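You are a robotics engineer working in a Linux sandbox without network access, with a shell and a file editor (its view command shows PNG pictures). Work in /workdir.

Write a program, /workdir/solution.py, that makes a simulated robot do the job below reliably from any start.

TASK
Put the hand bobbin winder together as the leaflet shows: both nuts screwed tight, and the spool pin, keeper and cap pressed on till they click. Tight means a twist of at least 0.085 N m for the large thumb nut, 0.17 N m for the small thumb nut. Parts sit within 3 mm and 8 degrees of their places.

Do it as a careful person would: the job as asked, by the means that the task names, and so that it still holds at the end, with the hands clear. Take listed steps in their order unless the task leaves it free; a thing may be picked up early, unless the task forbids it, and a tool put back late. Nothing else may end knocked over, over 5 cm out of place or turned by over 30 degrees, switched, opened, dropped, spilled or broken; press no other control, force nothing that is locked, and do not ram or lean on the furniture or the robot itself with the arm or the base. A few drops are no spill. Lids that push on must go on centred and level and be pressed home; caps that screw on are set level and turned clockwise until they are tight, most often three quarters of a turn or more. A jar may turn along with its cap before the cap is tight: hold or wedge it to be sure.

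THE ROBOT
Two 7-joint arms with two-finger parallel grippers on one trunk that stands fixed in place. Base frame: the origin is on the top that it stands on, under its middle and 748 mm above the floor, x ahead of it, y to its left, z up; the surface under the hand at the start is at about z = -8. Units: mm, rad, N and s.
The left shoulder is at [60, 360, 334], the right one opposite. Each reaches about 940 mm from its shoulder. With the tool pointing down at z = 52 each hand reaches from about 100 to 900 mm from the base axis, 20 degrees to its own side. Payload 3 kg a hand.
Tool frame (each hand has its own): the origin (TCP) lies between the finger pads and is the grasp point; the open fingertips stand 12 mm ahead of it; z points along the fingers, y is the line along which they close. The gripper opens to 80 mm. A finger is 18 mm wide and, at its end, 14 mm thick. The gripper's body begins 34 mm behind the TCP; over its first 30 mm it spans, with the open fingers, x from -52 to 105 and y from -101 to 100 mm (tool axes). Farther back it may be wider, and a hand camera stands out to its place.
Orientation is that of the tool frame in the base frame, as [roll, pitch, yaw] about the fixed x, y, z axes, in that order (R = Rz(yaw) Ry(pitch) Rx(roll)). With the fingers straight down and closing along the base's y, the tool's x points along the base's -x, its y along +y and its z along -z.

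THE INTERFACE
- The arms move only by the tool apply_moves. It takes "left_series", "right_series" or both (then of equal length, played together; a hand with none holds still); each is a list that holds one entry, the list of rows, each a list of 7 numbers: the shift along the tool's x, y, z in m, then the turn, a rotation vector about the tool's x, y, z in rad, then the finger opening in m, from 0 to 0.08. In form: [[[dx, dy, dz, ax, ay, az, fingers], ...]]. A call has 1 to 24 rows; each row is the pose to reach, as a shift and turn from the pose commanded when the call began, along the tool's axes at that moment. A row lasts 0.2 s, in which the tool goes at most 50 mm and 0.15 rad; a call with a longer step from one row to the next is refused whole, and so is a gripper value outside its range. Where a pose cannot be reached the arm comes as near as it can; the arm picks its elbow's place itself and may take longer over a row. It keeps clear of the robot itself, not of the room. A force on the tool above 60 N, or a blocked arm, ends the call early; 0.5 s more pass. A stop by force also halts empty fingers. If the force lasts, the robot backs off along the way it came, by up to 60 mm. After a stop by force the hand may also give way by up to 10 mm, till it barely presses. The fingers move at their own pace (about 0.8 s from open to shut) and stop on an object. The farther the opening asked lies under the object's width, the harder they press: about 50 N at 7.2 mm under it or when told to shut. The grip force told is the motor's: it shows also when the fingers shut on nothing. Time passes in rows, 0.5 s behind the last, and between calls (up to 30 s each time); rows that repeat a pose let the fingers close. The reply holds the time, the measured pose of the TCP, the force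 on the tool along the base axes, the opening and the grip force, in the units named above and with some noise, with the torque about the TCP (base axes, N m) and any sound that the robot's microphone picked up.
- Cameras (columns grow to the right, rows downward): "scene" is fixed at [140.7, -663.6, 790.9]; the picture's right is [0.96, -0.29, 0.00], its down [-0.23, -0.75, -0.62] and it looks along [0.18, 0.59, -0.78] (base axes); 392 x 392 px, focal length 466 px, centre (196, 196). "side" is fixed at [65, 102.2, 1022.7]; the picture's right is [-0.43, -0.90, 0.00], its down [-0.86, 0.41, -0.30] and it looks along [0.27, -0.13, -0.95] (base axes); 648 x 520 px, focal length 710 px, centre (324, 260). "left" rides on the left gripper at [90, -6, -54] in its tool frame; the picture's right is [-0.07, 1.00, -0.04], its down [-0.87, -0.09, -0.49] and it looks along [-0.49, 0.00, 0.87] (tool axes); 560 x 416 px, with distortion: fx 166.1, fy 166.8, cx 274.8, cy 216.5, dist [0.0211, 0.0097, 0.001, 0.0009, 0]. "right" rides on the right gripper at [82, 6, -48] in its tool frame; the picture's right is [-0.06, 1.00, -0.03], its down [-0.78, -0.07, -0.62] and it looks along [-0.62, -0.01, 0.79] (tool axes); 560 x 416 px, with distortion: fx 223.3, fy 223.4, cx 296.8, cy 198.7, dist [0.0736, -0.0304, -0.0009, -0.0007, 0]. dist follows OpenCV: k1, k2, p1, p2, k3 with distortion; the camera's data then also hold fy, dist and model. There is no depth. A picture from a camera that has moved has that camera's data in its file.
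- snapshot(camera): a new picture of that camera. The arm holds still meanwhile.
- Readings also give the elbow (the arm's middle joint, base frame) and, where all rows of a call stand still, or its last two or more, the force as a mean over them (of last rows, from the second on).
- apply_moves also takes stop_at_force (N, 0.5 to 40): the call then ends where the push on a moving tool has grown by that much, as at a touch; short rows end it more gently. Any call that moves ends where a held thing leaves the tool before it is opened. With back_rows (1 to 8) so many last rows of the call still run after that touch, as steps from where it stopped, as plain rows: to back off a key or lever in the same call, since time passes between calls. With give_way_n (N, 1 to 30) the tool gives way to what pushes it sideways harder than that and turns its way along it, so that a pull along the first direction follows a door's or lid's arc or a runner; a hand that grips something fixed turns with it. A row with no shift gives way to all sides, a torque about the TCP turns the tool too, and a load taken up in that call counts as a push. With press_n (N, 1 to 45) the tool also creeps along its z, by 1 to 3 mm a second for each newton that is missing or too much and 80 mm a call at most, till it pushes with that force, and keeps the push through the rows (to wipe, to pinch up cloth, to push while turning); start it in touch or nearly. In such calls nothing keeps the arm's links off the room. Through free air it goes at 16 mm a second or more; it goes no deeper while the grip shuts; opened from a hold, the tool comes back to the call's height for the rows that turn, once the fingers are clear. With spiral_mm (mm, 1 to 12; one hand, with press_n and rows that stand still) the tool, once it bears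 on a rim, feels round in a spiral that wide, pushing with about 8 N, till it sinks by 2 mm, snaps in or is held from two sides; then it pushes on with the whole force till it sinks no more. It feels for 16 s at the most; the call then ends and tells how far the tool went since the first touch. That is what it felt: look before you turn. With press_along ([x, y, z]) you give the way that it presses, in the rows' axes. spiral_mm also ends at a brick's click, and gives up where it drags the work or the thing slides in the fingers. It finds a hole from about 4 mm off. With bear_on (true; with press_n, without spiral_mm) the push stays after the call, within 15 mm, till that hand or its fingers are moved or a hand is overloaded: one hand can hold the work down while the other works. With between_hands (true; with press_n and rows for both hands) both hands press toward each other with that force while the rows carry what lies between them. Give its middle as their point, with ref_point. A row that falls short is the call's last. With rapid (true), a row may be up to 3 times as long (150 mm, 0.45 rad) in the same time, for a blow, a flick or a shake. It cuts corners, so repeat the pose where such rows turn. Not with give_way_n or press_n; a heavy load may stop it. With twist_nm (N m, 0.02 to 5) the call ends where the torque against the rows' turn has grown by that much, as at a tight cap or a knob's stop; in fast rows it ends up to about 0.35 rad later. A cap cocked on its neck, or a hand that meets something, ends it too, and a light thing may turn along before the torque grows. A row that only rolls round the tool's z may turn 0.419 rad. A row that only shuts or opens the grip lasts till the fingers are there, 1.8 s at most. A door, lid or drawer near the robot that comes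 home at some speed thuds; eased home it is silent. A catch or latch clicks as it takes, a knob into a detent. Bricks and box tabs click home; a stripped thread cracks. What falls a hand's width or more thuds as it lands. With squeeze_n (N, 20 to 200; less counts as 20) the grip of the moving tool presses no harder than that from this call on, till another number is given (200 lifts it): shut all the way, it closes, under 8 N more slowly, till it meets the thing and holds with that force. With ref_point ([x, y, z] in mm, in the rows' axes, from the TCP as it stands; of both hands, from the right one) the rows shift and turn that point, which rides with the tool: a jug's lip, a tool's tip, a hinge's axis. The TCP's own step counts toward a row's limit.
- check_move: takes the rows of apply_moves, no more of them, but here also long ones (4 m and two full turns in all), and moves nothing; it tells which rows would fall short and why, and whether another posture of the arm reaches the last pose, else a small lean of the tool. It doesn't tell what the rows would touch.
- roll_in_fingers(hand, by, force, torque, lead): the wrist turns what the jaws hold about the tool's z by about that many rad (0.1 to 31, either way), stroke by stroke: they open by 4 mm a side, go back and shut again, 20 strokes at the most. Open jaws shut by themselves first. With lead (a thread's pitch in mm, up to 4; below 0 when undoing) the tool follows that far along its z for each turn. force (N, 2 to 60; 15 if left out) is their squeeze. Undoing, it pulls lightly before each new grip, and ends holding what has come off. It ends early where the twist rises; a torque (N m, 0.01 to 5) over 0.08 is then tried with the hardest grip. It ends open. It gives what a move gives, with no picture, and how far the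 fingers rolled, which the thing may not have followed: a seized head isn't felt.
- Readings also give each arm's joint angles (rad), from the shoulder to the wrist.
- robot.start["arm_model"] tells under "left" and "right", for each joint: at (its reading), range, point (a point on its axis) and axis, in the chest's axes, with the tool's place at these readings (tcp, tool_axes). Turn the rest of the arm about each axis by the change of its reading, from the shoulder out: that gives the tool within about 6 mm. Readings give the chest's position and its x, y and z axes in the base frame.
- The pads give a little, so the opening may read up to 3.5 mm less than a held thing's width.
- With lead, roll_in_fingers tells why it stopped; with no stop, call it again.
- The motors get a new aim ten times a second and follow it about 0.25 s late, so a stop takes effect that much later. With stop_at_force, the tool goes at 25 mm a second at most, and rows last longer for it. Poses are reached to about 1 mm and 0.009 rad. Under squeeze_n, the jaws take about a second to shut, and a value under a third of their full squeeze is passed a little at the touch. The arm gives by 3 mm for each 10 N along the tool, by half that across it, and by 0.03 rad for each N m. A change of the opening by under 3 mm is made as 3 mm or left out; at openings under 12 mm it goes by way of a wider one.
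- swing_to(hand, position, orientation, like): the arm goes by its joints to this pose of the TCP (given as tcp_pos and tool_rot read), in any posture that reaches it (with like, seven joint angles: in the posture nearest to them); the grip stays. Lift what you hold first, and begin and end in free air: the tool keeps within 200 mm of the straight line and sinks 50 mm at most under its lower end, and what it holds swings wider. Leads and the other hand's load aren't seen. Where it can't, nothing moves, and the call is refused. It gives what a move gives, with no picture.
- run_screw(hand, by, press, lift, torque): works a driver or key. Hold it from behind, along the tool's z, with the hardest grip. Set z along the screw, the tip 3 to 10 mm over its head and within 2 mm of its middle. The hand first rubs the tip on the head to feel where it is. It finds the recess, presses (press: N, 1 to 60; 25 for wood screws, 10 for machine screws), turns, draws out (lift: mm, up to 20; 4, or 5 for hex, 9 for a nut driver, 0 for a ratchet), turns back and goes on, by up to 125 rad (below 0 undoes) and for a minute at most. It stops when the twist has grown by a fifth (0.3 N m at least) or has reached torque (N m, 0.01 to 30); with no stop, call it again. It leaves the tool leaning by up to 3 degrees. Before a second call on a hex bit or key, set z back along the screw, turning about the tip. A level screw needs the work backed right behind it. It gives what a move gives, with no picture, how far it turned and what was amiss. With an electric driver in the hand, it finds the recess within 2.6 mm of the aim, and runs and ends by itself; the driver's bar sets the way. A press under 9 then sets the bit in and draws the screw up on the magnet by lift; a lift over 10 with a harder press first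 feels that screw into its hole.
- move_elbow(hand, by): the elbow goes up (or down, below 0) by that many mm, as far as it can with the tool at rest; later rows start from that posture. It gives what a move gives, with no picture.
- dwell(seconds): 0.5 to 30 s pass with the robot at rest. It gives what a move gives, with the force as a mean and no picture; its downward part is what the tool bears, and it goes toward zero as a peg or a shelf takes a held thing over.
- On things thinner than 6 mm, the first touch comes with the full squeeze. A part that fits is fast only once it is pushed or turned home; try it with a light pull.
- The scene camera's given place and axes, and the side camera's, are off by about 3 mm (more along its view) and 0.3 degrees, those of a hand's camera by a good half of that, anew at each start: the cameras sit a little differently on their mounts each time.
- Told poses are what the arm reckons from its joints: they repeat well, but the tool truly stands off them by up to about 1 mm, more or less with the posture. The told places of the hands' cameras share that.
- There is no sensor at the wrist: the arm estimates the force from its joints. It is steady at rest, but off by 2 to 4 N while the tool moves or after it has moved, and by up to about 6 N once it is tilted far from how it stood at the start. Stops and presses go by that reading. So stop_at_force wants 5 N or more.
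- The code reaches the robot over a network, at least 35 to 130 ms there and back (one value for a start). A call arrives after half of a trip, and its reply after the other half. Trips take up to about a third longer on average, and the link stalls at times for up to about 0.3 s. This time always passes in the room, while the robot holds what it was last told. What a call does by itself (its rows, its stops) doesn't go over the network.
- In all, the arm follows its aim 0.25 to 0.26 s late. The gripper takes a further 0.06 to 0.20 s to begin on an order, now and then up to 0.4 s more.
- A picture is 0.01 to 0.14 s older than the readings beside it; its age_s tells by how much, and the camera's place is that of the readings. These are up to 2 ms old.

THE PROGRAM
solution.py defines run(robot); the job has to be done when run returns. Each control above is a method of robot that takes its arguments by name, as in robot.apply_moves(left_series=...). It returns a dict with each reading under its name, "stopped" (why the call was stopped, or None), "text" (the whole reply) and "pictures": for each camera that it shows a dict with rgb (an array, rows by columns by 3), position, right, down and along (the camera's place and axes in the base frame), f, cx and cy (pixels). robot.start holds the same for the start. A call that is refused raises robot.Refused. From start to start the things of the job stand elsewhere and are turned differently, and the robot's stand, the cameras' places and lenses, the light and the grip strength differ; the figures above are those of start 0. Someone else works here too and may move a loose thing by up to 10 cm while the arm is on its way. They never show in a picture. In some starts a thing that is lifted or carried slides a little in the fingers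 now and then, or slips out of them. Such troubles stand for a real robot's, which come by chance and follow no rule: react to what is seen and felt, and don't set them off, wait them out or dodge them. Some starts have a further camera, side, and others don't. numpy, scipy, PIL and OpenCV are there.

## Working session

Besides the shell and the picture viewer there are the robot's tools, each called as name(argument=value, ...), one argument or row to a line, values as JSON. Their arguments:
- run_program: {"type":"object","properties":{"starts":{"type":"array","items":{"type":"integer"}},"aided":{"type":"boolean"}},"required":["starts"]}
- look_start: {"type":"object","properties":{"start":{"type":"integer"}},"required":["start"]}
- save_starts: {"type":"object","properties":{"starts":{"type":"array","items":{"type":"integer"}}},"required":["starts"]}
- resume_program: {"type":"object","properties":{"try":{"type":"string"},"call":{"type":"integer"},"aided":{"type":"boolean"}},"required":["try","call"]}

Start 0 reads:
time: 0.0
left_tcp_pos: [560.5, 133.0, 292.4]
left_tool_rot: [3.142, 0.002, -3.142]
left_ft_force: [0.0, 0.0, 0.0]
left_moment: [0.0, 0.0, 0.0]
left_grip_width: 79.9
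left_finger_force: 0.0
left_joint angles: [0.337, 0.047, 0.091, 2.119, -0.005, 0.976, 0.431]
left_elbow: [148.9, 321.1, 646.1]
right_tcp_pos: [469.8, -321.2, 279.7]
right_tool_rot: [3.142, 0.0, -3.14]
right_ft_force: [0.0, 0.0, 0.0]
right_moment: [0.0, 0.0, 0.0]
right_grip_width: 79.9
right_finger_force: 0.0
right_joint angles: [0.017, -0.346, 0.077, 2.583, 0.033, 0.906, 0.068]
right_elbow: [30.0, -353.8, 659.0]
chest position: [-0.1, -0.1, 334.0]
chest axes: [[1.0, 0.0004, 0.0], [-0.0004, 1.0, 0.0], [0.0, 0.0, 1.0]]
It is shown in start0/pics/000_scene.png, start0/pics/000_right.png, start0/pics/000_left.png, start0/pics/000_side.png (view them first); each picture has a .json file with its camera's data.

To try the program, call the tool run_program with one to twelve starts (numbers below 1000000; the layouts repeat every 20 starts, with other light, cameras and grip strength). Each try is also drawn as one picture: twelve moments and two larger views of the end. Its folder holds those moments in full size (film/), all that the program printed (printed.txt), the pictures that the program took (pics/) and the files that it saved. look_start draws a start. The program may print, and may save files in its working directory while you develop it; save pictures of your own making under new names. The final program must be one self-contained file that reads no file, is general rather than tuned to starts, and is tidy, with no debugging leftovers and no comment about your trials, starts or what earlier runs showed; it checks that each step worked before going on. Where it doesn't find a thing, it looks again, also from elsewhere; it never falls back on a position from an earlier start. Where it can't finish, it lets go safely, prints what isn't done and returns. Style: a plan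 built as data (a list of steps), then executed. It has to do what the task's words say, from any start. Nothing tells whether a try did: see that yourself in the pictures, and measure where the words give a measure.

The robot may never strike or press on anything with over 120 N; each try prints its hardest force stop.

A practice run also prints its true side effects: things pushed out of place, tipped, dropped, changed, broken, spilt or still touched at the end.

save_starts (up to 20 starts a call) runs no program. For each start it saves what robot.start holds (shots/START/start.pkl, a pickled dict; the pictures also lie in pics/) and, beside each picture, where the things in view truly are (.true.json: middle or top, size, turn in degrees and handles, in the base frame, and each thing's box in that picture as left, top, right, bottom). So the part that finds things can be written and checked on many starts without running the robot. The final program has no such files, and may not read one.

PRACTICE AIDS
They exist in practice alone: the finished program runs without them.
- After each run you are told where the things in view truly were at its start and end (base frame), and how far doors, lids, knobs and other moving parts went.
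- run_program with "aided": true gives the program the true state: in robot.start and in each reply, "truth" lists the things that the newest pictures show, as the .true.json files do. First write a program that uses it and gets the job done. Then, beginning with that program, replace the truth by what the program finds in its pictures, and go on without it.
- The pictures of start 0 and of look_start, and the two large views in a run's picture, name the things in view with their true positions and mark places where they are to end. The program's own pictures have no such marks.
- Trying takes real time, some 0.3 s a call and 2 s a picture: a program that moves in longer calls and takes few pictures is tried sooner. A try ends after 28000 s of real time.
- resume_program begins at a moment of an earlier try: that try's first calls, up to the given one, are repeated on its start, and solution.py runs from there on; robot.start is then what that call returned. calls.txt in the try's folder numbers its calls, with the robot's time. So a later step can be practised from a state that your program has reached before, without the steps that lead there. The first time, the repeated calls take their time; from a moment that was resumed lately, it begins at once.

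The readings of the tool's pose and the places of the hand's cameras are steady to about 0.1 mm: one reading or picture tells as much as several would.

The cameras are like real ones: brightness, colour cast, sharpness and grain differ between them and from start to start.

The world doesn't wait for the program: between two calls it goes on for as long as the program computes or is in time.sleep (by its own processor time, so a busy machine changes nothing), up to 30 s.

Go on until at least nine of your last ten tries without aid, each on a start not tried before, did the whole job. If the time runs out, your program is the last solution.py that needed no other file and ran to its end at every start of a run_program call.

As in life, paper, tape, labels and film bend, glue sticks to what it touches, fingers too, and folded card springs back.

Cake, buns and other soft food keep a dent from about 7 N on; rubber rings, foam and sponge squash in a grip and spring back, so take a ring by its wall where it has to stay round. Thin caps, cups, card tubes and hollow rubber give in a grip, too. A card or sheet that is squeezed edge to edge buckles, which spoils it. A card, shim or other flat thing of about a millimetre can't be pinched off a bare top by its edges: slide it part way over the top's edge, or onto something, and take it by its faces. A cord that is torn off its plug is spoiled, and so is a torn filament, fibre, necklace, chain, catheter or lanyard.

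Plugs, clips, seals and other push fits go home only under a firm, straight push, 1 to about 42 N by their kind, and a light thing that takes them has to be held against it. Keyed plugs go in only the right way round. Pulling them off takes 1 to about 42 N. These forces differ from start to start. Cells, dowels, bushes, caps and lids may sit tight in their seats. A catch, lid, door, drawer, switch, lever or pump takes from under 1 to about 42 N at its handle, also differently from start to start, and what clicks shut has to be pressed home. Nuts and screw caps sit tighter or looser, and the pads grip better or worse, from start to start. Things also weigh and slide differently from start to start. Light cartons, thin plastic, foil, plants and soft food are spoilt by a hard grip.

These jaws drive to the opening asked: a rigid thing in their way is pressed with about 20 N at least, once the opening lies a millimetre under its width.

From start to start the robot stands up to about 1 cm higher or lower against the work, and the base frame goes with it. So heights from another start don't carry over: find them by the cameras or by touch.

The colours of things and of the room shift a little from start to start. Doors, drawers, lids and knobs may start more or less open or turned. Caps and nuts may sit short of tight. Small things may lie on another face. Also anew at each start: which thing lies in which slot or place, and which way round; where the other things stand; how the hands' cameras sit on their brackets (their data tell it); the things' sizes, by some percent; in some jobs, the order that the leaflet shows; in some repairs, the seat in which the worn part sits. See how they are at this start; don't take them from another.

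```bash
cd /workdir; ls -laR . | head -50; cat start0/pics/*.json; nproc; python3 -c "import cv2, scipy, numpy; print(cv2.__version__, scipy.__version__, numpy.__version__)"
```

```text
.:
total 16
drwxr-xr-x  4 agent agent 4096 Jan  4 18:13 .
drwxr-xr-x 22 root  root  4096 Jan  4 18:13 ..
drwxr-xr-x  2 agent agent 4096 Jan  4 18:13 pics
drwxr-xr-x  3 agent agent 4096 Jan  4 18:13 start0

./pics:
total 8
drwxr-xr-x 2 agent agent 4096 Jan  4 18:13 .
drwxr-xr-x 4 agent agent 4096 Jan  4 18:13 ..

./start0:
total 12
drwxr-xr-x 3 agent agent 4096 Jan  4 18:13 .
drwxr-xr-x 4 agent agent 4096 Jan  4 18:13 ..
drwxr-xr-x 2 agent agent 4096 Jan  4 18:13 pics

./start0/pics:
total 1392
drwxr-xr-x 2 agent agent   4096 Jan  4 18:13 .
drwxr-xr-x 3 agent agent   4096 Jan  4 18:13 ..
-rw-r--r-- 1 agent agent    271 Jan  1  1970 000_left.json
-rw-r--r-- 1 agent agent 313353 Jan  1  1970 000_left.png
-rw-r--r-- 1 agent agent    276 Jan  1  1970 000_right.json
-rw-r--r-- 1 agent agent 349314 Jan  1  1970 000_right.png
-rw-r--r-- 1 agent agent    195 Jan  1  1970 000_scene.json
-rw-r--r-- 1 agent agent 232237 Jan  1  1970 000_scene.png
-rw-r--r-- 1 agent agent    196 Jan  1  1970 000_side.json
-rw-r--r-- 1 agent agent 497151 Jan  1  1970 000_side.png
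{"position": [471.2, 127.1, 346.6], "right": [0.0733, 0.9964, 0.0426], "down": [0.8661, -0.0848, 0.4926], "along": [0.4945, 0.0008, -0.8692], "f": 166.1, "cx": 274.8, "cy": 216.5, "fy": 166.8, "dist": [0.0211, 0.0097, 0.001, 0.0009, 0], "model": "radial", "age_s": 0.071}{"position": [387.2, -315.8, 328.5], "right": [0.0576, 0.9977, 0.0341], "down": [0.7829, -0.0664, 0.6186], "along": [0.6195, -0.0089, -0.785], "f": 223.3, "cx": 296.8, "cy": 198.7, "fy": 223.4, "dist": [0.0736, -0.0304, -0.0009, -0.0007, 0], "model": "radial", "age_s": 0.076}{"position": [140.7, -663.6, 790.9], "right": [0.9569, -0.2905, 0.0], "down": [-0.2277, -0.7502, -0.6207], "along": [0.1803, 0.5939, -0.784], "f": 465.5, "cx": 196.0, "cy": 196.0, "age_s": 0.088}{"position": [65.0, 102.2, 1022.7], "right": [-0.4283, -0.9036, 0.0], "down": [-0.8622, 0.4087, -0.2993], "along": [0.2705, -0.1282, -0.9541], "f": 709.9, "cx": 324.0, "cy": 260.0, "age_s": 0.072}2
4.12.0 1.16.1 2.3.5
```

View /workdir/start0/pics/000_scene.png

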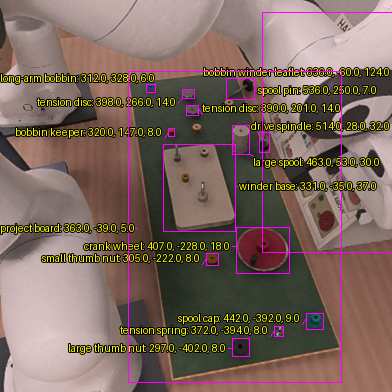

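View /workdir/start0/pics/000_right.png

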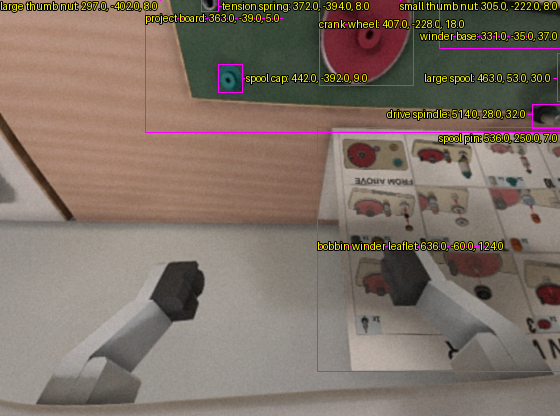

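View /workdir/start0/pics/000_left.png

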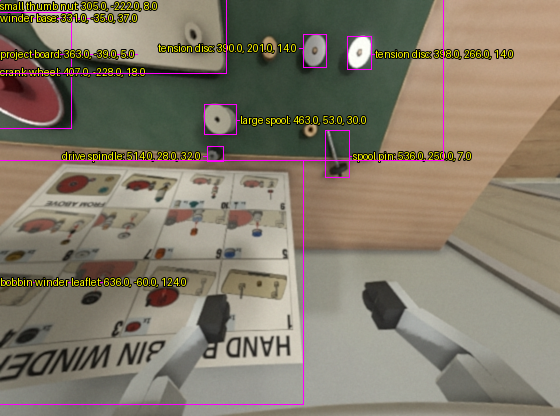

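View /workdir/start0/pics/000_side.png

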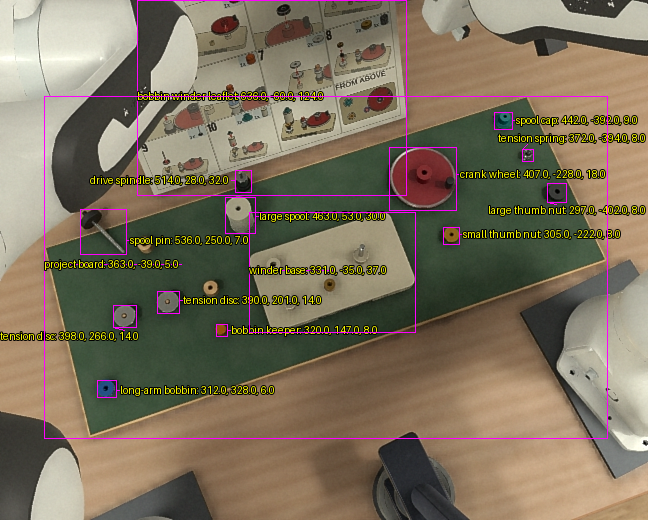

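save_starts(
  starts=[0,1,2,3,4,5,6,7,8,9,10,11,12,13,14,15,16,17,18,19],
)

```text
shots/0: start.pkl, pics/000_scene.true.json, pics/000_right.true.json, pics/000_left.true.json, pics/000_side.true.json
shots/1: start.pkl, pics/000_scene.true.json, pics/000_right.true.json, pics/000_left.true.json, pics/000_side.true.json
shots/2: start.pkl, pics/000_scene.true.json, pics/000_right.true.json, pics/000_left.true.json, pics/000_side.true.json
shots/3: start.pkl, pics/000_scene.true.json, pics/000_right.true.json, pics/000_left.true.json, pics/000_side.true.json
shots/4: start.pkl, pics/000_scene.true.json, pics/000_right.true.json, pics/000_left.true.json, pics/000_side.true.json
shots/5: start.pkl, pics/000_scene.true.json, pics/000_right.true.json, pics/000_left.true.json, pics/000_side.true.json
shots/6: start.pkl, pics/000_scene.true.json, pics/000_right.true.json, pics/000_left.true.json, pics/000_side.true.json
shots/7: start.pkl, pics/000_scene.true.json, pics/000_right.true.json, pics/000_left.true.json, pics/000_side.true.json
shots/8: start.pkl, pics/000_scene.true.json, pics/000_right.true.json, pics/000_left.true.json, pics/000_side.true.json
shots/9: start.pkl, pics/000_scene.true.json, pics/000_right.true.json, pics/000_left.true.json, pics/000_side.true.json
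shots/10: start.pkl, pics/000_scene.true.json, pics/000_right.true.json, pics/000_left.true.json, pics/000_side.true.json
shots/11: start.pkl, pics/000_scene.true.json, pics/000_right.true.json, pics/000_left.true.json, pics/000_side.true.json
shots/12: start.pkl, pics/000_scene.true.json, pics/000_right.true.json, pics/000_left.true.json, pics/000_side.true.json
shots/13: start.pkl, pics/000_scene.true.json, pics/000_right.true.json, pics/000_left.true.json, pics/000_side.true.json
shots/14: start.pkl, pics/000_scene.true.json, pics/000_right.true.json, pics/000_left.true.json, pics/000_side.true.json
shots/15: start.pkl, pics/000_scene.true.json, pics/000_right.true.json, pics/000_left.true.json, pics/000_side.true.json
shots/16: start.pkl, pics/000_scene.true.json, pics/000_right.true.json, pics/000_left.true.json, pics/000_side.true.json
shots/17: start.pkl, pics/000_scene.true.json, pics/000_right.true.json, pics/000_left.true.json, pics/000_side.true.json
shots/18: start.pkl, pics/000_scene.true.json, pics/000_right.true.json, pics/000_left.true.json, pics/000_side.true.json
shots/19: start.pkl, pics/000_scene.true.json, pics/000_right.true.json, pics/000_left.true.json, pics/000_side.true.json
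```

```bash
cd /workdir; ls shots/0 shots/0/pics; cat shots/0/pics/000_side.true.json; echo; python3 -c "
import pickle
s=pickle.load(open('shots/0/start.pkl','rb'))
for k,v in s.items():
    if k!='pictures': print(k,':',v)
for k,v in s['pictures'].items(): print(k,{a:b for a,b in v.items() if a!='rgb'})
"
```

```text
shots/0:
pics
start.pkl

shots/0/pics:
000_left.json
000_left.png
000_left.true.json
000_right.json
000_right.png
000_right.true.json
000_scene.json
000_scene.png
000_scene.true.json
000_side.json
000_side.png
000_side.true.json
{"time_s": 0.0, "things": [{"name": "crank wheel", "centre": [407.0, -228.0, 18.0], "size": [102.0, 102.0, 34.0], "yaw": -138.0, "tilt": 0, "foot_top_z": [1.0, 35.0], "box": [389, 147, 456, 210]}, {"name": "drive spindle", "centre": [514.0, 28.0, 32.0], "size": [24.0, 24.0, 61.0], "yaw": 117.0, "tilt": 0, "foot_top_z": [1.0, 62.0], "box": [235, 170, 251, 192]}, {"name": "long-arm bobbin", "centre": [312.0, 328.0, 6.0], "size": [23.0, 23.0, 10.0], "yaw": -178.0, "tilt": 0, "foot_top_z": [1.0, 11.0], "box": [97, 380, 116, 397]}, {"name": "tension disc", "centre": [390.0, 201.0, 14.0], "size": [32.0, 32.0, 5.0], "yaw": -95.0, "tilt": 0, "foot_top_z": [12.0, 17.0], "box": [157, 291, 179, 313]}, {"name": "tension disc", "centre": [398.0, 266.0, 14.0], "size": [32.0, 32.0, 5.0], "yaw": -110.0, "tilt": 0, "foot_top_z": [12.0, 17.0], "box": [113, 305, 136, 327]}, {"name": "tension spring", "centre": [372.0, -394.0, 8.0], "size": [14.0, 14.0, 15.0], "yaw": 97.0, "tilt": 0, "foot_top_z": [1.0, 16.0], "box": [522, 149, 533, 161]}, {"name": "large spool", "centre": [463.0, 53.0, 30.0], "size": [37.0, 37.0, 58.0], "yaw": -29.0, "tilt": 0, "foot_top_z": [1.0, 59.0], "box": [225, 197, 255, 233]}, {"name": "large thumb nut", "centre": [297.0, -402.0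, 8.0], "size": [27.0, 27.0, 13.0], "yaw": 39.0, "tilt": 0, "foot_top_z": [1.0, 14.0], "box": [547, 183, 566, 202]}, {"name": "bobbin keeper", "centre": [320.0, 147.0, 8.0], "size": [15.0, 15.0, 14.0], "yaw": 4.0, "tilt": 0, "foot_top_z": [1.0, 15.0], "box": [216, 324, 227, 336]}, {"name": "small thumb nut", "centre": [305.0, -222.0, 8.0], "size": [23.0, 23.0, 13.0], "yaw": -100.0, "tilt": 0, "foot_top_z": [1.0, 14.0], "box": [443, 227, 459, 244]}, {"name": "spool pin", "centre": [536.0, 250.0, 7.0], "size": [35.0, 35.0, 92.0], "yaw": -76.0, "tilt": 94, "foot_top_z": [-21.0, 35.0], "box": [80, 209, 126, 254]}, {"name": "spool cap", "centre": [442.0, -392.0, 9.0], "size": [30.0, 30.0, 16.0], "yaw": 42.0, "tilt": 0, "foot_top_z": [1.0, 17.0], "box": [494, 112, 512, 129]}, {"name": "bobbin winder leaflet", "centre": [636.0, -60.0, 124.0], "size": [420.0, 193.0, 265.0], "yaw": -97.0, "tilt": 0, "foot_top_z": [-8.0, 257.0], "box": [137, 0, 406, 195]}, {"name": "project board", "centre": [363.0, -39.0, 5.0], "size": [799.0, 297.0, 27.0], "yaw": -96.0, "tilt": 0, "foot_top_z": [-8.0, 19.0], "box": [44, 96, 607, 438]}, {"name": "winder base", "centre": [331.0, -35.0, 37.0], "size": [223.0, 123.0, 72.0], "yaw": -96.0, "tilt": 0, "foot_top_z": [1.0, 73.0], "box": [249, 212, 415, 332]}]}
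stopped : None
text : time: 0.0
left_tcp_pos: [560.5, 133.0, 292.4]
left_tool_rot: [3.142, 0.002, -3.142]
left_ft_force: [0.0, 0.0, 0.0]
left_moment: [0.0, 0.0, 0.0]
left_grip_width: 79.9
left_finger_force: 0.0
left_joint angles: [0.337, 0.047, 0.091, 2.119, -0.005, 0.976, 0.431]
left_elbow: [148.9, 321.1, 646.1]
right_tcp_pos: [469.8, -321.2, 279.7]
right_tool_rot: [3.142, 0.0, -3.14]
right_ft_force: [0.0, 0.0, 0.0]
right_moment: [0.0, 0.0, 0.0]
right_grip_width: 79.9
right_finger_force: 0.0
right_joint angles: [0.017, -0.346, 0.077, 2.583, 0.033, 0.906, 0.068]
right_elbow: [30.0, -353.8, 659.0]
chest position: [-0.1, -0.1, 334.0]
chest axes: [[1.0, 0.0004, 0.0], [-0.0004, 1.0, 0.0], [0.0, 0.0, 1.0]]
time : 0.0
left_tcp_pos : [560.5, 133.0, 292.4]
left_tool_rot : [3.142, 0.002, -3.142]
left_ft_force : [0.0, 0.0, 0.0]
left_moment : [0.0, 0.0, 0.0]
left_grip_width : 79.9
left_finger_force : 0.0
left_joint angles : [0.337, 0.047, 0.091, 2.119, -0.005, 0.976, 0.431]
left_elbow : [148.9, 321.1, 646.1]
right_tcp_pos : [469.8, -321.2, 279.7]
right_tool_rot : [3.142, 0.0, -3.14]
right_ft_force : [0.0, 0.0, 0.0]
right_moment : [0.0, 0.0, 0.0]
right_grip_width : 79.9
right_finger_force : 0.0
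right_joint angles : [0.017, -0.346, 0.077, 2.583, 0.033, 0.906, 0.068]
right_elbow : [30.0, -353.8, 659.0]
chest position : [-0.1, -0.1, 334.0]
chest axes : [[1.0, 0.0004, 0.0], [-0.0004, 1.0, 0.0], [0.0, 0.0, 1.0]]
arm_model : {'left': {'at': [0.3372, 0.0466, 0.09023, 2.11813, -0.00559, 0.97616, 0.43057], 'range': [[-2.86234, 2.86234], [-1.72788, 1.72788], [-2.86234, 2.86234], [0.10472, 3.03687], [-2.86234, 2.86234], [-0.57596, 3.12414], [-3.64774, 2.07694]], 'point': [[60.0, 360.0, 0.0], [60.0, 360.0, 0.0], [73.9, 355.1, 315.7], [148.9, 320.9, 311.9], [480.3, 169.3, 165.4], [480.3, 169.3, 165.4], [560.3, 132.6, 58.5]], 'axis': [[0.0, 0.0, -1.0], [0.3309, 0.9437, 0.0], [-0.044, 0.0154, -0.9989], [0.4145, 0.91, -0.0042], [-0.7533, 0.3457, 0.5595], [0.4174, 0.9087, 0.0005], [-0.001, -0.0001, 1.0]], 'slides': [False, False, False, False, False, False, False], 'tcp': [560.4, 132.6, -41.5], 'tool_axes': [[-1.0, 0.0, -0.001], [0.0, 1.0, 0.0001], [0.001, 0.0001, -1.0]]}, 'right': {'at': [0.01745, -0.34627, 0.0761, 2.58239, 0.03299, 0.9053, 0.06789], 'range': [[-2.86234, 2.86234], [-1.72788, 1.72788], [-2.86234, 2.86234], [0.10472, 3.03687], [-2.86234, 2.86234], [-0.57596, 3.12414], [-3.64774, 2.07694]], 'point': [[60.0, -360.0, 0.0], [60.0, -360.0, 0.0], [-47.3, -361.9, 297.3], [30.0, -354.3, 325.2], [381.9, -327.3, 152.8], [381.9, -327.3, 152.8], [469.6, -321.3, 45.8]], 'axis': [[0.0, 0.0, 1.0], [-0.0175, 0.9998, 0.0], [-0.3394, -0.0059, 0.9406], [-0.0889, 0.9957, -0.0258], [0.7845, 0.054, -0.6178], [-0.0686, 0.9976, 0.0002], [-0.0003, 0.0001, -1.0]], 'slides': [False, False, False, False, False, False, False], 'tcp': [469.6, -321.3, -54.2], 'tool_axes': [[-1.0, -0.0008, 0.0003], [-0.0008, 1.0, 0.0001], [-0.0003, 0.0001, -1.0]]}}
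scene {'position': array([ 140.7, -663.6,  790.9]), 'right': array([ 0.9569, -0.2905,  0.    ]), 'down': array([-0.2277, -0.7502, -0.6207]), 'along': array([ 0.1803,  0.5939, -0.784 ]), 'f': 465.5, 'cx': 196.0, 'cy': 196.0, 'age_s': 0.088}
right {'position': array([ 387.2, -315.8,  328.5]), 'right': array([0.0576, 0.9977, 0.0341]), 'down': array([ 0.7829, -0.0664,  0.6186]), 'along': array([ 0.6195, -0.0089, -0.785 ]), 'f': 223.3, 'cx': 296.8, 'cy': 198.7, 'fy': 223.4, 'dist': array([ 0.0736, -0.0304, -0.0009, -0.0007,  0.    ]), 'model': 'radial', 'age_s': 0.076}
left {'position': array([471.2, 127.1, 346.6]), 'right': array([0.0733, 0.9964, 0.0426]), 'down': array([ 0.8661, -0.0848,  0.4926]), 'along': array([ 4.945e-01,  8.000e-04, -8.692e-01]), 'f': 166.1, 'cx': 274.8, 'cy': 216.5, 'fy': 166.8, 'dist': array([0.0211, 0.0097, 0.001 , 0.0009, 0.    ]), 'model': 'radial', 'age_s': 0.071}
side {'position': array([  65. ,  102.2, 1022.7]), 'right': array([-0.4283, -0.9036,  0.    ]), 'down': array([-0.8622,  0.4087, -0.2993]), 'along': array([ 0.2705, -0.1282, -0.9541]), 'f': 709.9, 'cx': 324.0, 'cy': 260.0, 'age_s': 0.072}
```

```bash
cd /workdir; mkdir -p tools v; cat > tools/tr.py <<'E'
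import json,glob,pickle,numpy as np
def truth(s):
    T={}
    for f in glob.glob(f'/workdir/shots/{s}/pics/*.true.json'):
        for t in json.load(open(f))['things']:
            T[(t['name'],tuple(t['centre']))]=t
    return sorted(T.values(),key=lambda t:t['name'])
def start(s): return pickle.load(open(f'/workdir/shots/{s}/start.pkl','rb'))
E
python3 -c "
import sys; sys.path.insert(0,'tools')
from tr import *
for s in range(20):
    st=start(s)
    print('==',s,list(st['pictures']),st['left_tcp_pos'],st['right_tcp_pos'],st['left_tool_rot'],st['right_tool_rot'])
    for t in truth(s):
        print('   %-22s'%t['name'],*[int(x) for x in t['centre']],'|',*[int(x) for x in t['size']],'|',int(t['yaw']),t['tilt'],*[int(x) for x in t['foot_top_z']], {k:v for k,v in t.items() if k not in ('name','centre','size','yaw','tilt','foot_top_z','box')} or '')
" > v/all.txt; head -100 v/all.txt
```

```text
== 0 ['scene', 'right', 'left', 'side'] [560.5, 133.0, 292.4] [469.8, -321.2, 279.7] [3.142, 0.002, -3.142] [3.142, 0.0, -3.14]
   bobbin keeper          320 147 8 | 15 15 14 | 4 0 1 15 
   bobbin winder leaflet  636 -60 124 | 420 193 265 | -97 0 -8 257 
   crank wheel            407 -228 18 | 102 102 34 | -138 0 1 35 
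   drive spindle          514 28 32 | 24 24 61 | 117 0 1 62 
   large spool            463 53 30 | 37 37 58 | -29 0 1 59 
   large thumb nut        297 -402 8 | 27 27 13 | 39 0 1 14 
   long-arm bobbin        312 328 6 | 23 23 10 | -178 0 1 11 
   project board          363 -39 5 | 799 297 27 | -96 0 -8 19 
   small thumb nut        305 -222 8 | 23 23 13 | -100 0 1 14 
   spool cap              442 -392 9 | 30 30 16 | 42 0 1 17 
   spool pin              536 250 7 | 35 35 92 | -76 94 -21 35 
   tension disc           390 201 14 | 32 32 5 | -95 0 12 17 
   tension disc           398 266 14 | 32 32 5 | -110 0 12 17 
   tension spring         372 -394 8 | 14 14 15 | 97 0 1 16 
   winder base            331 -35 37 | 223 123 72 | -96 0 1 73 
== 1 ['scene', 'right', 'left', 'side'] [436.1, 511.3, 338.3] [636.6, 9.3, 327.3] [3.141, 0.0, 3.141] [3.142, 0.0, -3.141]
   bobbin keeper          496 -317 3 | 15 15 14 | 2 0 -4 10 
   bobbin winder leaflet  580 117 128 | 420 193 265 | -88 0 -4 261 
   crank wheel            388 -160 22 | 102 102 34 | -123 0 5 39 
   drive spindle          441 -33 36 | 24 24 61 | 71 0 5 66 
   large spool            427 208 34 | 37 37 58 | 139 0 5 63 
   large thumb nut        306 -142 12 | 27 27 13 | -10 0 5 18 
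   long-arm bobbin        291 -308 10 | 23 23 10 | -60 0 5 15 
   small thumb nut        416 403 12 | 23 23 13 | -81 0 5 18 
   spool cap              346 -308 13 | 30 30 16 | -11 0 5 21 
   spool pin              332 471 13 | 35 35 92 | 82 109 -19 45 
   tension disc           308 297 19 | 32 32 5 | 102 0 16 21 
   tension disc           305 362 19 | 32 32 5 | -69 0 16 21 
   tension spring         429 345 13 | 14 14 15 | 110 0 5 20 
== 2 ['scene', 'right', 'left', 'side'] [540.5, 358.0, 296.0] [489.7, -184.0, 298.6] [3.141, 0.0, 3.141] [-3.142, 0.0, -3.141]
   bobbin keeper          378 401 13 | 15 15 14 | -17 0 6 20 
   bobbin winder leaflet  667 80 129 | 420 193 265 | -86 0 -4 261 
   crank wheel            474 -138 23 | 104 104 35 | -55 0 6 41 
   drive spindle          492 -25 37 | 25 25 63 | -103 0 6 68 
   large spool            494 267 35 | 38 38 59 | -94 0 6 65 
   large thumb nut        376 -320 12 | 28 28 13 | -124 0 6 19 
   long-arm bobbin        486 387 11 | 24 24 10 | -70 0 6 16 
   project board          395 46 10 | 817 304 28 | -86 0 -4 24 
   small thumb nut        529 -262 12 | 24 24 13 | -28 0 6 19 
   spool cap              460 -294 14 | 30 30 16 | 40 0 6 22 
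   spool pin              299 397 18 | 36 36 94 | 136 102 -11 47 
   tension disc           378 292 19 | 32 32 5 | -72 0 17 22 
   tension disc           374 358 19 | 32 32 5 | 99 0 17 22 
   tension spring         531 -349 13 | 14 14 15 | -40 0 6 21 
   winder base            362 43 42 | 228 125 74 | -86 0 6 79 
== 3 ['scene', 'right', 'left', 'side'] [624.5, 166.8, 320.1] [567.7, -327.7, 351.6] [-3.142, 0.0, 3.141] [3.141, 0.0, 3.142]
   bobbin keeper          497 -303 7 | 15 15 14 | 105 0 0 15 
   bobbin winder leaflet  605 -1 133 | 420 193 265 | -91 0 0 265 
   crank wheel            396 -235 28 | 106 106 36 | -110 0 10 45 
   drive spindle          400 64 42 | 25 25 64 | -28 0 10 73 
   large spool            470 1 40 | 39 39 60 | -23 0 10 70 
   large thumb nut        502 -258 7 | 28 28 14 | 18 0 0 14 
   long-arm bobbin        293 361 15 | 24 24 11 | 29 0 10 20 
   small thumb nut        286 -172 16 | 24 24 14 | 51 0 10 23 
   spool cap              342 -365 18 | 31 31 16 | -14 0 10 26 
   spool pin              472 370 16 | 37 37 96 | -174 94 -6 38 
   tension disc           333 253 24 | 33 33 5 | -84 0 21 26 
   tension disc           333 321 24 | 33 33 5 | -83 0 21 26 
   tension spring         278 192 17 | 14 14 15 | 71 0 10 25 
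== 4 ['scene', 'right', 'left', 'side'] [451.9, 360.9, 302.8] [524.9, -13.4, 347.3] [3.142, 0.0, -3.14] [-3.141, 0.0, -3.14]
   bobbin keeper          449 437 17 | 16 16 15 | 13 0 10 24 
   bobbin winder leaflet  664 43 132 | 420 193 265 | -91 0 0 265 
   crank wheel            492 -90 28 | 108 108 36 | -133 0 10 46 
   drive spindle          478 149 42 | 25 25 65 | 17 0 10 74 
   large spool            512 78 40 | 39 39 61 | 179 0 10 70 
   large thumb nut        313 -149 16 | 29 29 14 | -14 0 10 23 
   long-arm bobbin        302 -272 15 | 24 24 11 | 26 0 10 20 
   project board          389 49 14 | 842 313 28 | -91 0 0 28 
   small thumb nut        411 416 16 | 25 25 14 | 30 0 10 23 
   spool cap              527 -199 18 | 31 31 17 | -155 0 10 26 
   spool pin              327 337 22 | 37 37 97 | 148 102 -6 50 
   tension disc           394 303 24 | 33 33 5 | -98 0 21 26 
   tension disc           396 372 24 | 33 33 5 | -91 0 21 26 
   tension spring         525 -300 17 | 15 15 16 | 72 0 10 25 
   winder base            355 50 48 | 235 129 76 | -91 0 10 86 
== 5 ['scene', 'right', 'left', 'side'] [667.2, 147.4, 293.9] [478.0, -293.7, 296.6] [-3.141, 0.0, -3.142] [3.142, 0.0, 3.14]
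   bobbin keeper          549 -411 12 | 16 16 15 | 124 0 5 20 
   bobbin winder leaflet  679 -35 128 | 420 193 265 | -83 0 -5 260 
   crank wheel            514 -248 23 | 108 108 36 | 72 0 5 41 
   drive spindle          514 28 37 | 26 26 65 | 4 0 5 70 
   large spool            529 -132 35 | 39 39 61 | -174 0 5 66 
   large thumb nut        350 -422 12 | 29 29 14 | -43 0 5 19 
   long-arm bobbin        451 322 10 | 25 25 11 | -14 0 5 16 
   project board          406 -66 9 | 845 314 28 | -83 0 -5 24 
   small thumb nut        384 -269 12 | 25 25 14 | -22 0 5 19 
   spool cap              446 -429 13 | 31 31 17 | -95 0 5 22 
   spool pin              513 231 18 | 37 37 97 | -103 102 -12 48 
   tension disc           377 187 19 | 33 33 5 | -67 0 17 22 
   tension disc           369 256 19 | 33 33 5 | 96 0 17 22 
   tension spring         359 324 13 | 15 15 16 | 150 0 5 21 
   winder base            372 -70 43 | 236 130 76 | -83 0 5 81 
== 6 ['scene', 'right', 'left', 'side'] [569.5, 355.2, 274.0] [504.0, -128.5, 270.9] [3.141, 0.0, 3.14] [3.141, 0.0, 3.14]
   bobbin keeper          277 304 13 | 15 15 14 | -153 0 6 20 
   bobbin winder leaflet  636 6 129 | 420 193 265 | -84 0 -3 262 
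   crank wheel            454 -252 24 | 104 104 35 | -55 0 6 41 
   drive spindle          494 57 37 | 25 25 63 | 119 0 6 69 
   large spool            443 35 35 | 38 38 59 | 171 0 6 65 
   large thumb nut        498 -406 13 | 28 28 13 | -148 0 6 19 
   long-arm bobbin        451 -396 11 | 24 24 10 | 31 0 6 17 
```

```bash
cd /workdir; grep -v "tension disc" v/all.txt | awk '{print}' | grep -E "==|spool pin|winder base" | cut -c1-150; echo; cut -c4-25 v/all.txt | sort | uniq -c | sort -rn | head -20; awk -F'|' '{split($3,a," "); if (a[2]!=0 && $1 !~ /spool pin/ && $1 !~ /==/) print}' v/all.txt
```

```text
== 0 ['scene', 'right', 'left', 'side'] [560.5, 133.0, 292.4] [469.8, -321.2, 279.7] [3.142, 0.002, -3.142] [3.142, 0.0, -3.14]
   spool pin              536 250 7 | 35 35 92 | -76 94 -21 35 
   winder base            331 -35 37 | 223 123 72 | -96 0 1 73 
== 1 ['scene', 'right', 'left', 'side'] [436.1, 511.3, 338.3] [636.6, 9.3, 327.3] [3.141, 0.0, 3.141] [3.142, 0.0, -3.141]
   spool pin              332 471 13 | 35 35 92 | 82 109 -19 45 
== 2 ['scene', 'right', 'left', 'side'] [540.5, 358.0, 296.0] [489.7, -184.0, 298.6] [3.141, 0.0, 3.141] [-3.142, 0.0, -3.141]
   spool pin              299 397 18 | 36 36 94 | 136 102 -11 47 
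   winder base            362 43 42 | 228 125 74 | -86 0 6 79 
== 3 ['scene', 'right', 'left', 'side'] [624.5, 166.8, 320.1] [567.7, -327.7, 351.6] [-3.142, 0.0, 3.141] [3.141, 0.0, 3.142]
   spool pin              472 370 16 | 37 37 96 | -174 94 -6 38 
== 4 ['scene', 'right', 'left', 'side'] [451.9, 360.9, 302.8] [524.9, -13.4, 347.3] [3.142, 0.0, -3.14] [-3.141, 0.0, -3.14]
   spool pin              327 337 22 | 37 37 97 | 148 102 -6 50 
   winder base            355 50 48 | 235 129 76 | -91 0 10 86 
== 5 ['scene', 'right', 'left', 'side'] [667.2, 147.4, 293.9] [478.0, -293.7, 296.6] [-3.141, 0.0, -3.142] [3.142, 0.0, 3.14]
   spool pin              513 231 18 | 37 37 97 | -103 102 -12 48 
   winder base            372 -70 43 | 236 130 76 | -83 0 5 81 
== 6 ['scene', 'right', 'left', 'side'] [569.5, 355.2, 274.0] [504.0, -128.5, 270.9] [3.141, 0.0, 3.14] [3.141, 0.0, 3.14]
   spool pin              454 347 18 | 36 36 94 | 66 103 -10 46 
   winder base            342 -39 43 | 227 125 74 | -84 0 6 80 
== 7 ['scene', 'right', 'left', 'side'] [504.7, 280.7, 275.4] [521.7, -171.9, 247.3] [-3.141, -0.002, 3.141] [3.142, 0.0, 3.141]
   spool pin              349 337 12 | 37 37 96 | 105 109 -22 45 
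   winder base            330 -69 41 | 233 128 75 | -95 0 3 78 
== 8 ['scene', 'right', 'left', 'side'] [544.3, 392.8, 249.2] [626.1, -77.1, 279.7] [3.141, 0.0, 3.14] [-3.141, 0.0, 3.141]
   spool pin              461 365 9 | 37 37 97 | 139 94 -14 31 
   winder base            313 -2 40 | 236 130 76 | -84 0 2 78 
== 9 ['scene', 'right', 'left', 'side'] [503.4, 232.2, 271.8] [595.2, -198.3, 276.6] [3.141, 0.0, -3.142] [-3.142, 0.0, -3.14]
   spool pin              240 260 15 | 37 37 96 | 43 102 -13 43 
   winder base            309 -86 40 | 232 128 75 | -84 0 3 78 
== 10 ['scene', 'right', 'left', 'side'] [597.8, 125.1, 319.2] [533.7, -388.4, 289.2] [3.141, -0.002, 3.141] [3.142, 0.0, 3.14]
   spool pin              413 366 9 | 36 36 94 | 117 109 -26 43 
   winder base            355 -53 37 | 228 125 74 | -85 0 0 74 
== 11 ['scene', 'right', 'left', 'side'] [517.1, 164.5, 319.9] [557.3, -247.5, 347.8] [3.142, 0.0, 3.14] [3.142, 0.0, -3.14]
   spool pin              481 356 12 | 36 36 93 | -21 102 -15 39 
   winder base            342 0 37 | 226 124 73 | -89 0 0 73 
== 12 ['scene', 'right', 'left', 'side'] [499.6, 235.7, 355.1] [561.6, -221.1, 314.1] [3.141, 0.0, -3.142] [3.142, 0.0, -3.142]
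   spool pin              453 305 14 | 36 36 95 | -57 94 -11 38 
   winder base            291 49 44 | 230 126 74 | -85 0 7 82 
== 13 ['scene', 'right', 'left', 'side'] [630.0, 238.2, 273.5] [491.6, -206.3, 336.9] [3.142, 0.0, -3.14] [-3.142, 0.0, 3.142]
   spool pin              425 433 17 | 36 36 95 | -22 102 -10 45 
   winder base            358 68 42 | 229 126 74 | -87 0 5 79 
== 14 ['scene', 'right', 'left', 'side'] [591.8, 273.0, 268.5] [593.9, -190.9, 331.7] [-3.141, 0.002, 3.14] [3.141, 0.0, 3.141]
   spool pin              557 343 9 | 37 37 96 | -133 102 -26 44 
   winder base            329 -74 43 | 232 127 75 | -85 0 6 81 
== 15 ['scene', 'right', 'left', 'side'] [598.3, 279.3, 301.0] [494.6, -237.0, 344.3] [-3.141, 0.0, -3.142] [3.142, 0.0, 3.141]
   spool pin              426 241 13 | 36 36 93 | 34 102 -14 41 
   winder base            293 -44 38 | 226 124 73 | -95 0 1 74 
== 16 ['scene', 'right', 'left', 'side'] [549.6, 157.3, 255.3] [570.4, -307.0, 320.6] [-3.141, 0.0, 3.142] [-3.141, 0.0, 3.14]
   spool pin              488 361 9 | 37 37 96 | 42 109 -24 43 
   winder base            330 19 39 | 234 128 76 | -85 0 1 76 
== 17 ['scene', 'right', 'left', 'side'] [549.9, 196.8, 340.3] [593.9, -253.3, 281.1] [-3.14, 0.0, -3.136] [-3.141, 0.0, -3.141]
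   spool pin              344 448 8 | 36 36 95 | 128 109 -27 44 
   winder base            319 48 37 | 230 126 74 | -95 0 0 74 
== 18 ['scene', 'right', 'left', 'side'] [544.6, 206.0, 356.9] [582.0, -236.2, 292.1] [-3.142, 0.0, 3.141] [3.141, 0.0, 3.14]
   spool pin              480 426 12 | 38 38 98 | -75 94 -10 35 
   winder base            347 24 44 | 239 131 77 | -93 0 6 83 
== 19 ['scene', 'right', 'left', 'side'] [606.0, 128.4, 263.3] [571.1, -385.3, 252.3] [3.142, 0.0, -3.141] [-3.141, -0.002, 3.14]
   spool pin              486 168 17 | 35 35 92 | 31 102 -15 48 
   winder base            317 -77 41 | 223 123 72 | -94 0 5 77 

     40 tension disc          
     20 tension spring        
     20 spool pin             
     20 spool cap             
     20 small thumb nut       
     20 long-arm bobbin       
     20 large thumb nut       
     20 large spool           
     20 drive spindle         
     20 crank wheel           
     20 bobbin winder leaflet 
     20 bobbin keeper         
     18 winder base           
     18 project board         
      1 9 ['scene', 'right', '
      1 8 ['scene', 'right', '
      1 7 ['scene', 'right', '
      1 6 ['scene', 'right', '
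      1 5 ['scene', 'right', '
      1 4 ['scene', 'right', '
```

```bash
cd /workdir; python3 -c "
import sys; sys.path.insert(0,'tools')
from tr import *
import cv2
ims=[]
for s in range(20):
    st=start(s)
    ims.append(st['pictures']['scene']['rgb'])
    print(s,{k:(v['rgb'].shape[:2],round(v['f'])) for k,v in st['pictures'].items()}, st['pictures']['scene']['position'])
ims=[cv2.resize(i,(392,392)) for i in ims]
M=np.vstack([np.hstack(ims[i*5:i*5+5]) for i in range(4)])
cv2.imwrite('v/scenes.png',M[:,:,::-1])
"
```

```text
0 {'scene': ((392, 392), 466), 'right': ((416, 560), 223), 'left': ((416, 560), 166), 'side': ((520, 648), 710)} [ 140.7 -663.6  790.9]
1 {'scene': ((392, 392), 443), 'right': ((416, 560), 165), 'left': ((416, 560), 159), 'side': ((520, 648), 663)} [149.  876.9 665.9]
2 {'scene': ((392, 392), 381), 'right': ((416, 560), 197), 'left': ((416, 560), 191), 'side': ((520, 648), 692)} [ 638.9 -463.1  909.1]
3 {'scene': ((392, 392), 475), 'right': ((416, 560), 241), 'left': ((416, 560), 189), 'side': ((520, 648), 714)} [461.  528.5 900.7]
4 {'scene': ((392, 392), 491), 'right': ((416, 560), 202), 'left': ((416, 560), 236), 'side': ((520, 648), 714)} [  7.9 735.8 722.2]
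5 {'scene': ((392, 392), 433), 'right': ((416, 560), 184), 'left': ((416, 560), 172), 'side': ((520, 648), 582)} [ 237.4 -803.2  630.1]
6 {'scene': ((392, 392), 448), 'right': ((416, 560), 195), 'left': ((416, 560), 207), 'side': ((520, 648), 568)} [ 57.3 650.8 732. ]
7 {'scene': ((392, 392), 431), 'right': ((416, 560), 194), 'left': ((416, 560), 199), 'side': ((520, 648), 614)} [ 336.6 -648.9  870.9]
8 {'scene': ((392, 392), 438), 'right': ((416, 560), 191), 'left': ((416, 560), 219), 'side': ((520, 648), 655)} [ 193.  -772.5  619. ]
9 {'scene': ((392, 392), 426), 'right': ((416, 560), 183), 'left': ((416, 560), 218), 'side': ((520, 648), 711)} [ 260.4 -743.1  764.3]
10 {'scene': ((392, 392), 412), 'right': ((416, 560), 171), 'left': ((416, 560), 166), 'side': ((520, 648), 714)} [ 114.1 -693.9  765.1]
11 {'scene': ((392, 392), 484), 'right': ((416, 560), 164), 'left': ((416, 560), 175), 'side': ((520, 648), 578)} [  33.7 -727.4  703.3]
12 {'scene': ((392, 392), 372), 'right': ((416, 560), 193), 'left': ((416, 560), 182), 'side': ((520, 648), 624)} [ 225.4 -698.2  605.3]
13 {'scene': ((392, 392), 471), 'right': ((416, 560), 187), 'left': ((416, 560), 178), 'side': ((520, 648), 698)} [ 275.2 -577.2  812.8]
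14 {'scene': ((392, 392), 429), 'right': ((416, 560), 207), 'left': ((416, 560), 147), 'side': ((520, 648), 629)} [379.4 761.6 662.8]
15 {'scene': ((392, 392), 165), 'right': ((416, 560), 160), 'left': ((416, 560), 207), 'side': ((520, 648), 610)} [-98.5 -14.7 893.2]
16 {'scene': ((392, 392), 458), 'right': ((416, 560), 217), 'left': ((416, 560), 172), 'side': ((520, 648), 592)} [  90.  -670.   734.2]
17 {'scene': ((392, 392), 400), 'right': ((416, 560), 202), 'left': ((416, 560), 162), 'side': ((520, 648), 624)} [203.3 814.6 748.2]
18 {'scene': ((392, 392), 538), 'right': ((416, 560), 218), 'left': ((416, 560), 212), 'side': ((520, 648), 714)} [ 208.6  931.3 1087.9]
19 {'scene': ((392, 392), 443), 'right': ((416, 560), 176), 'left': ((416, 560), 187), 'side': ((520, 648), 674)} [143.9 615.4 669.6]
```

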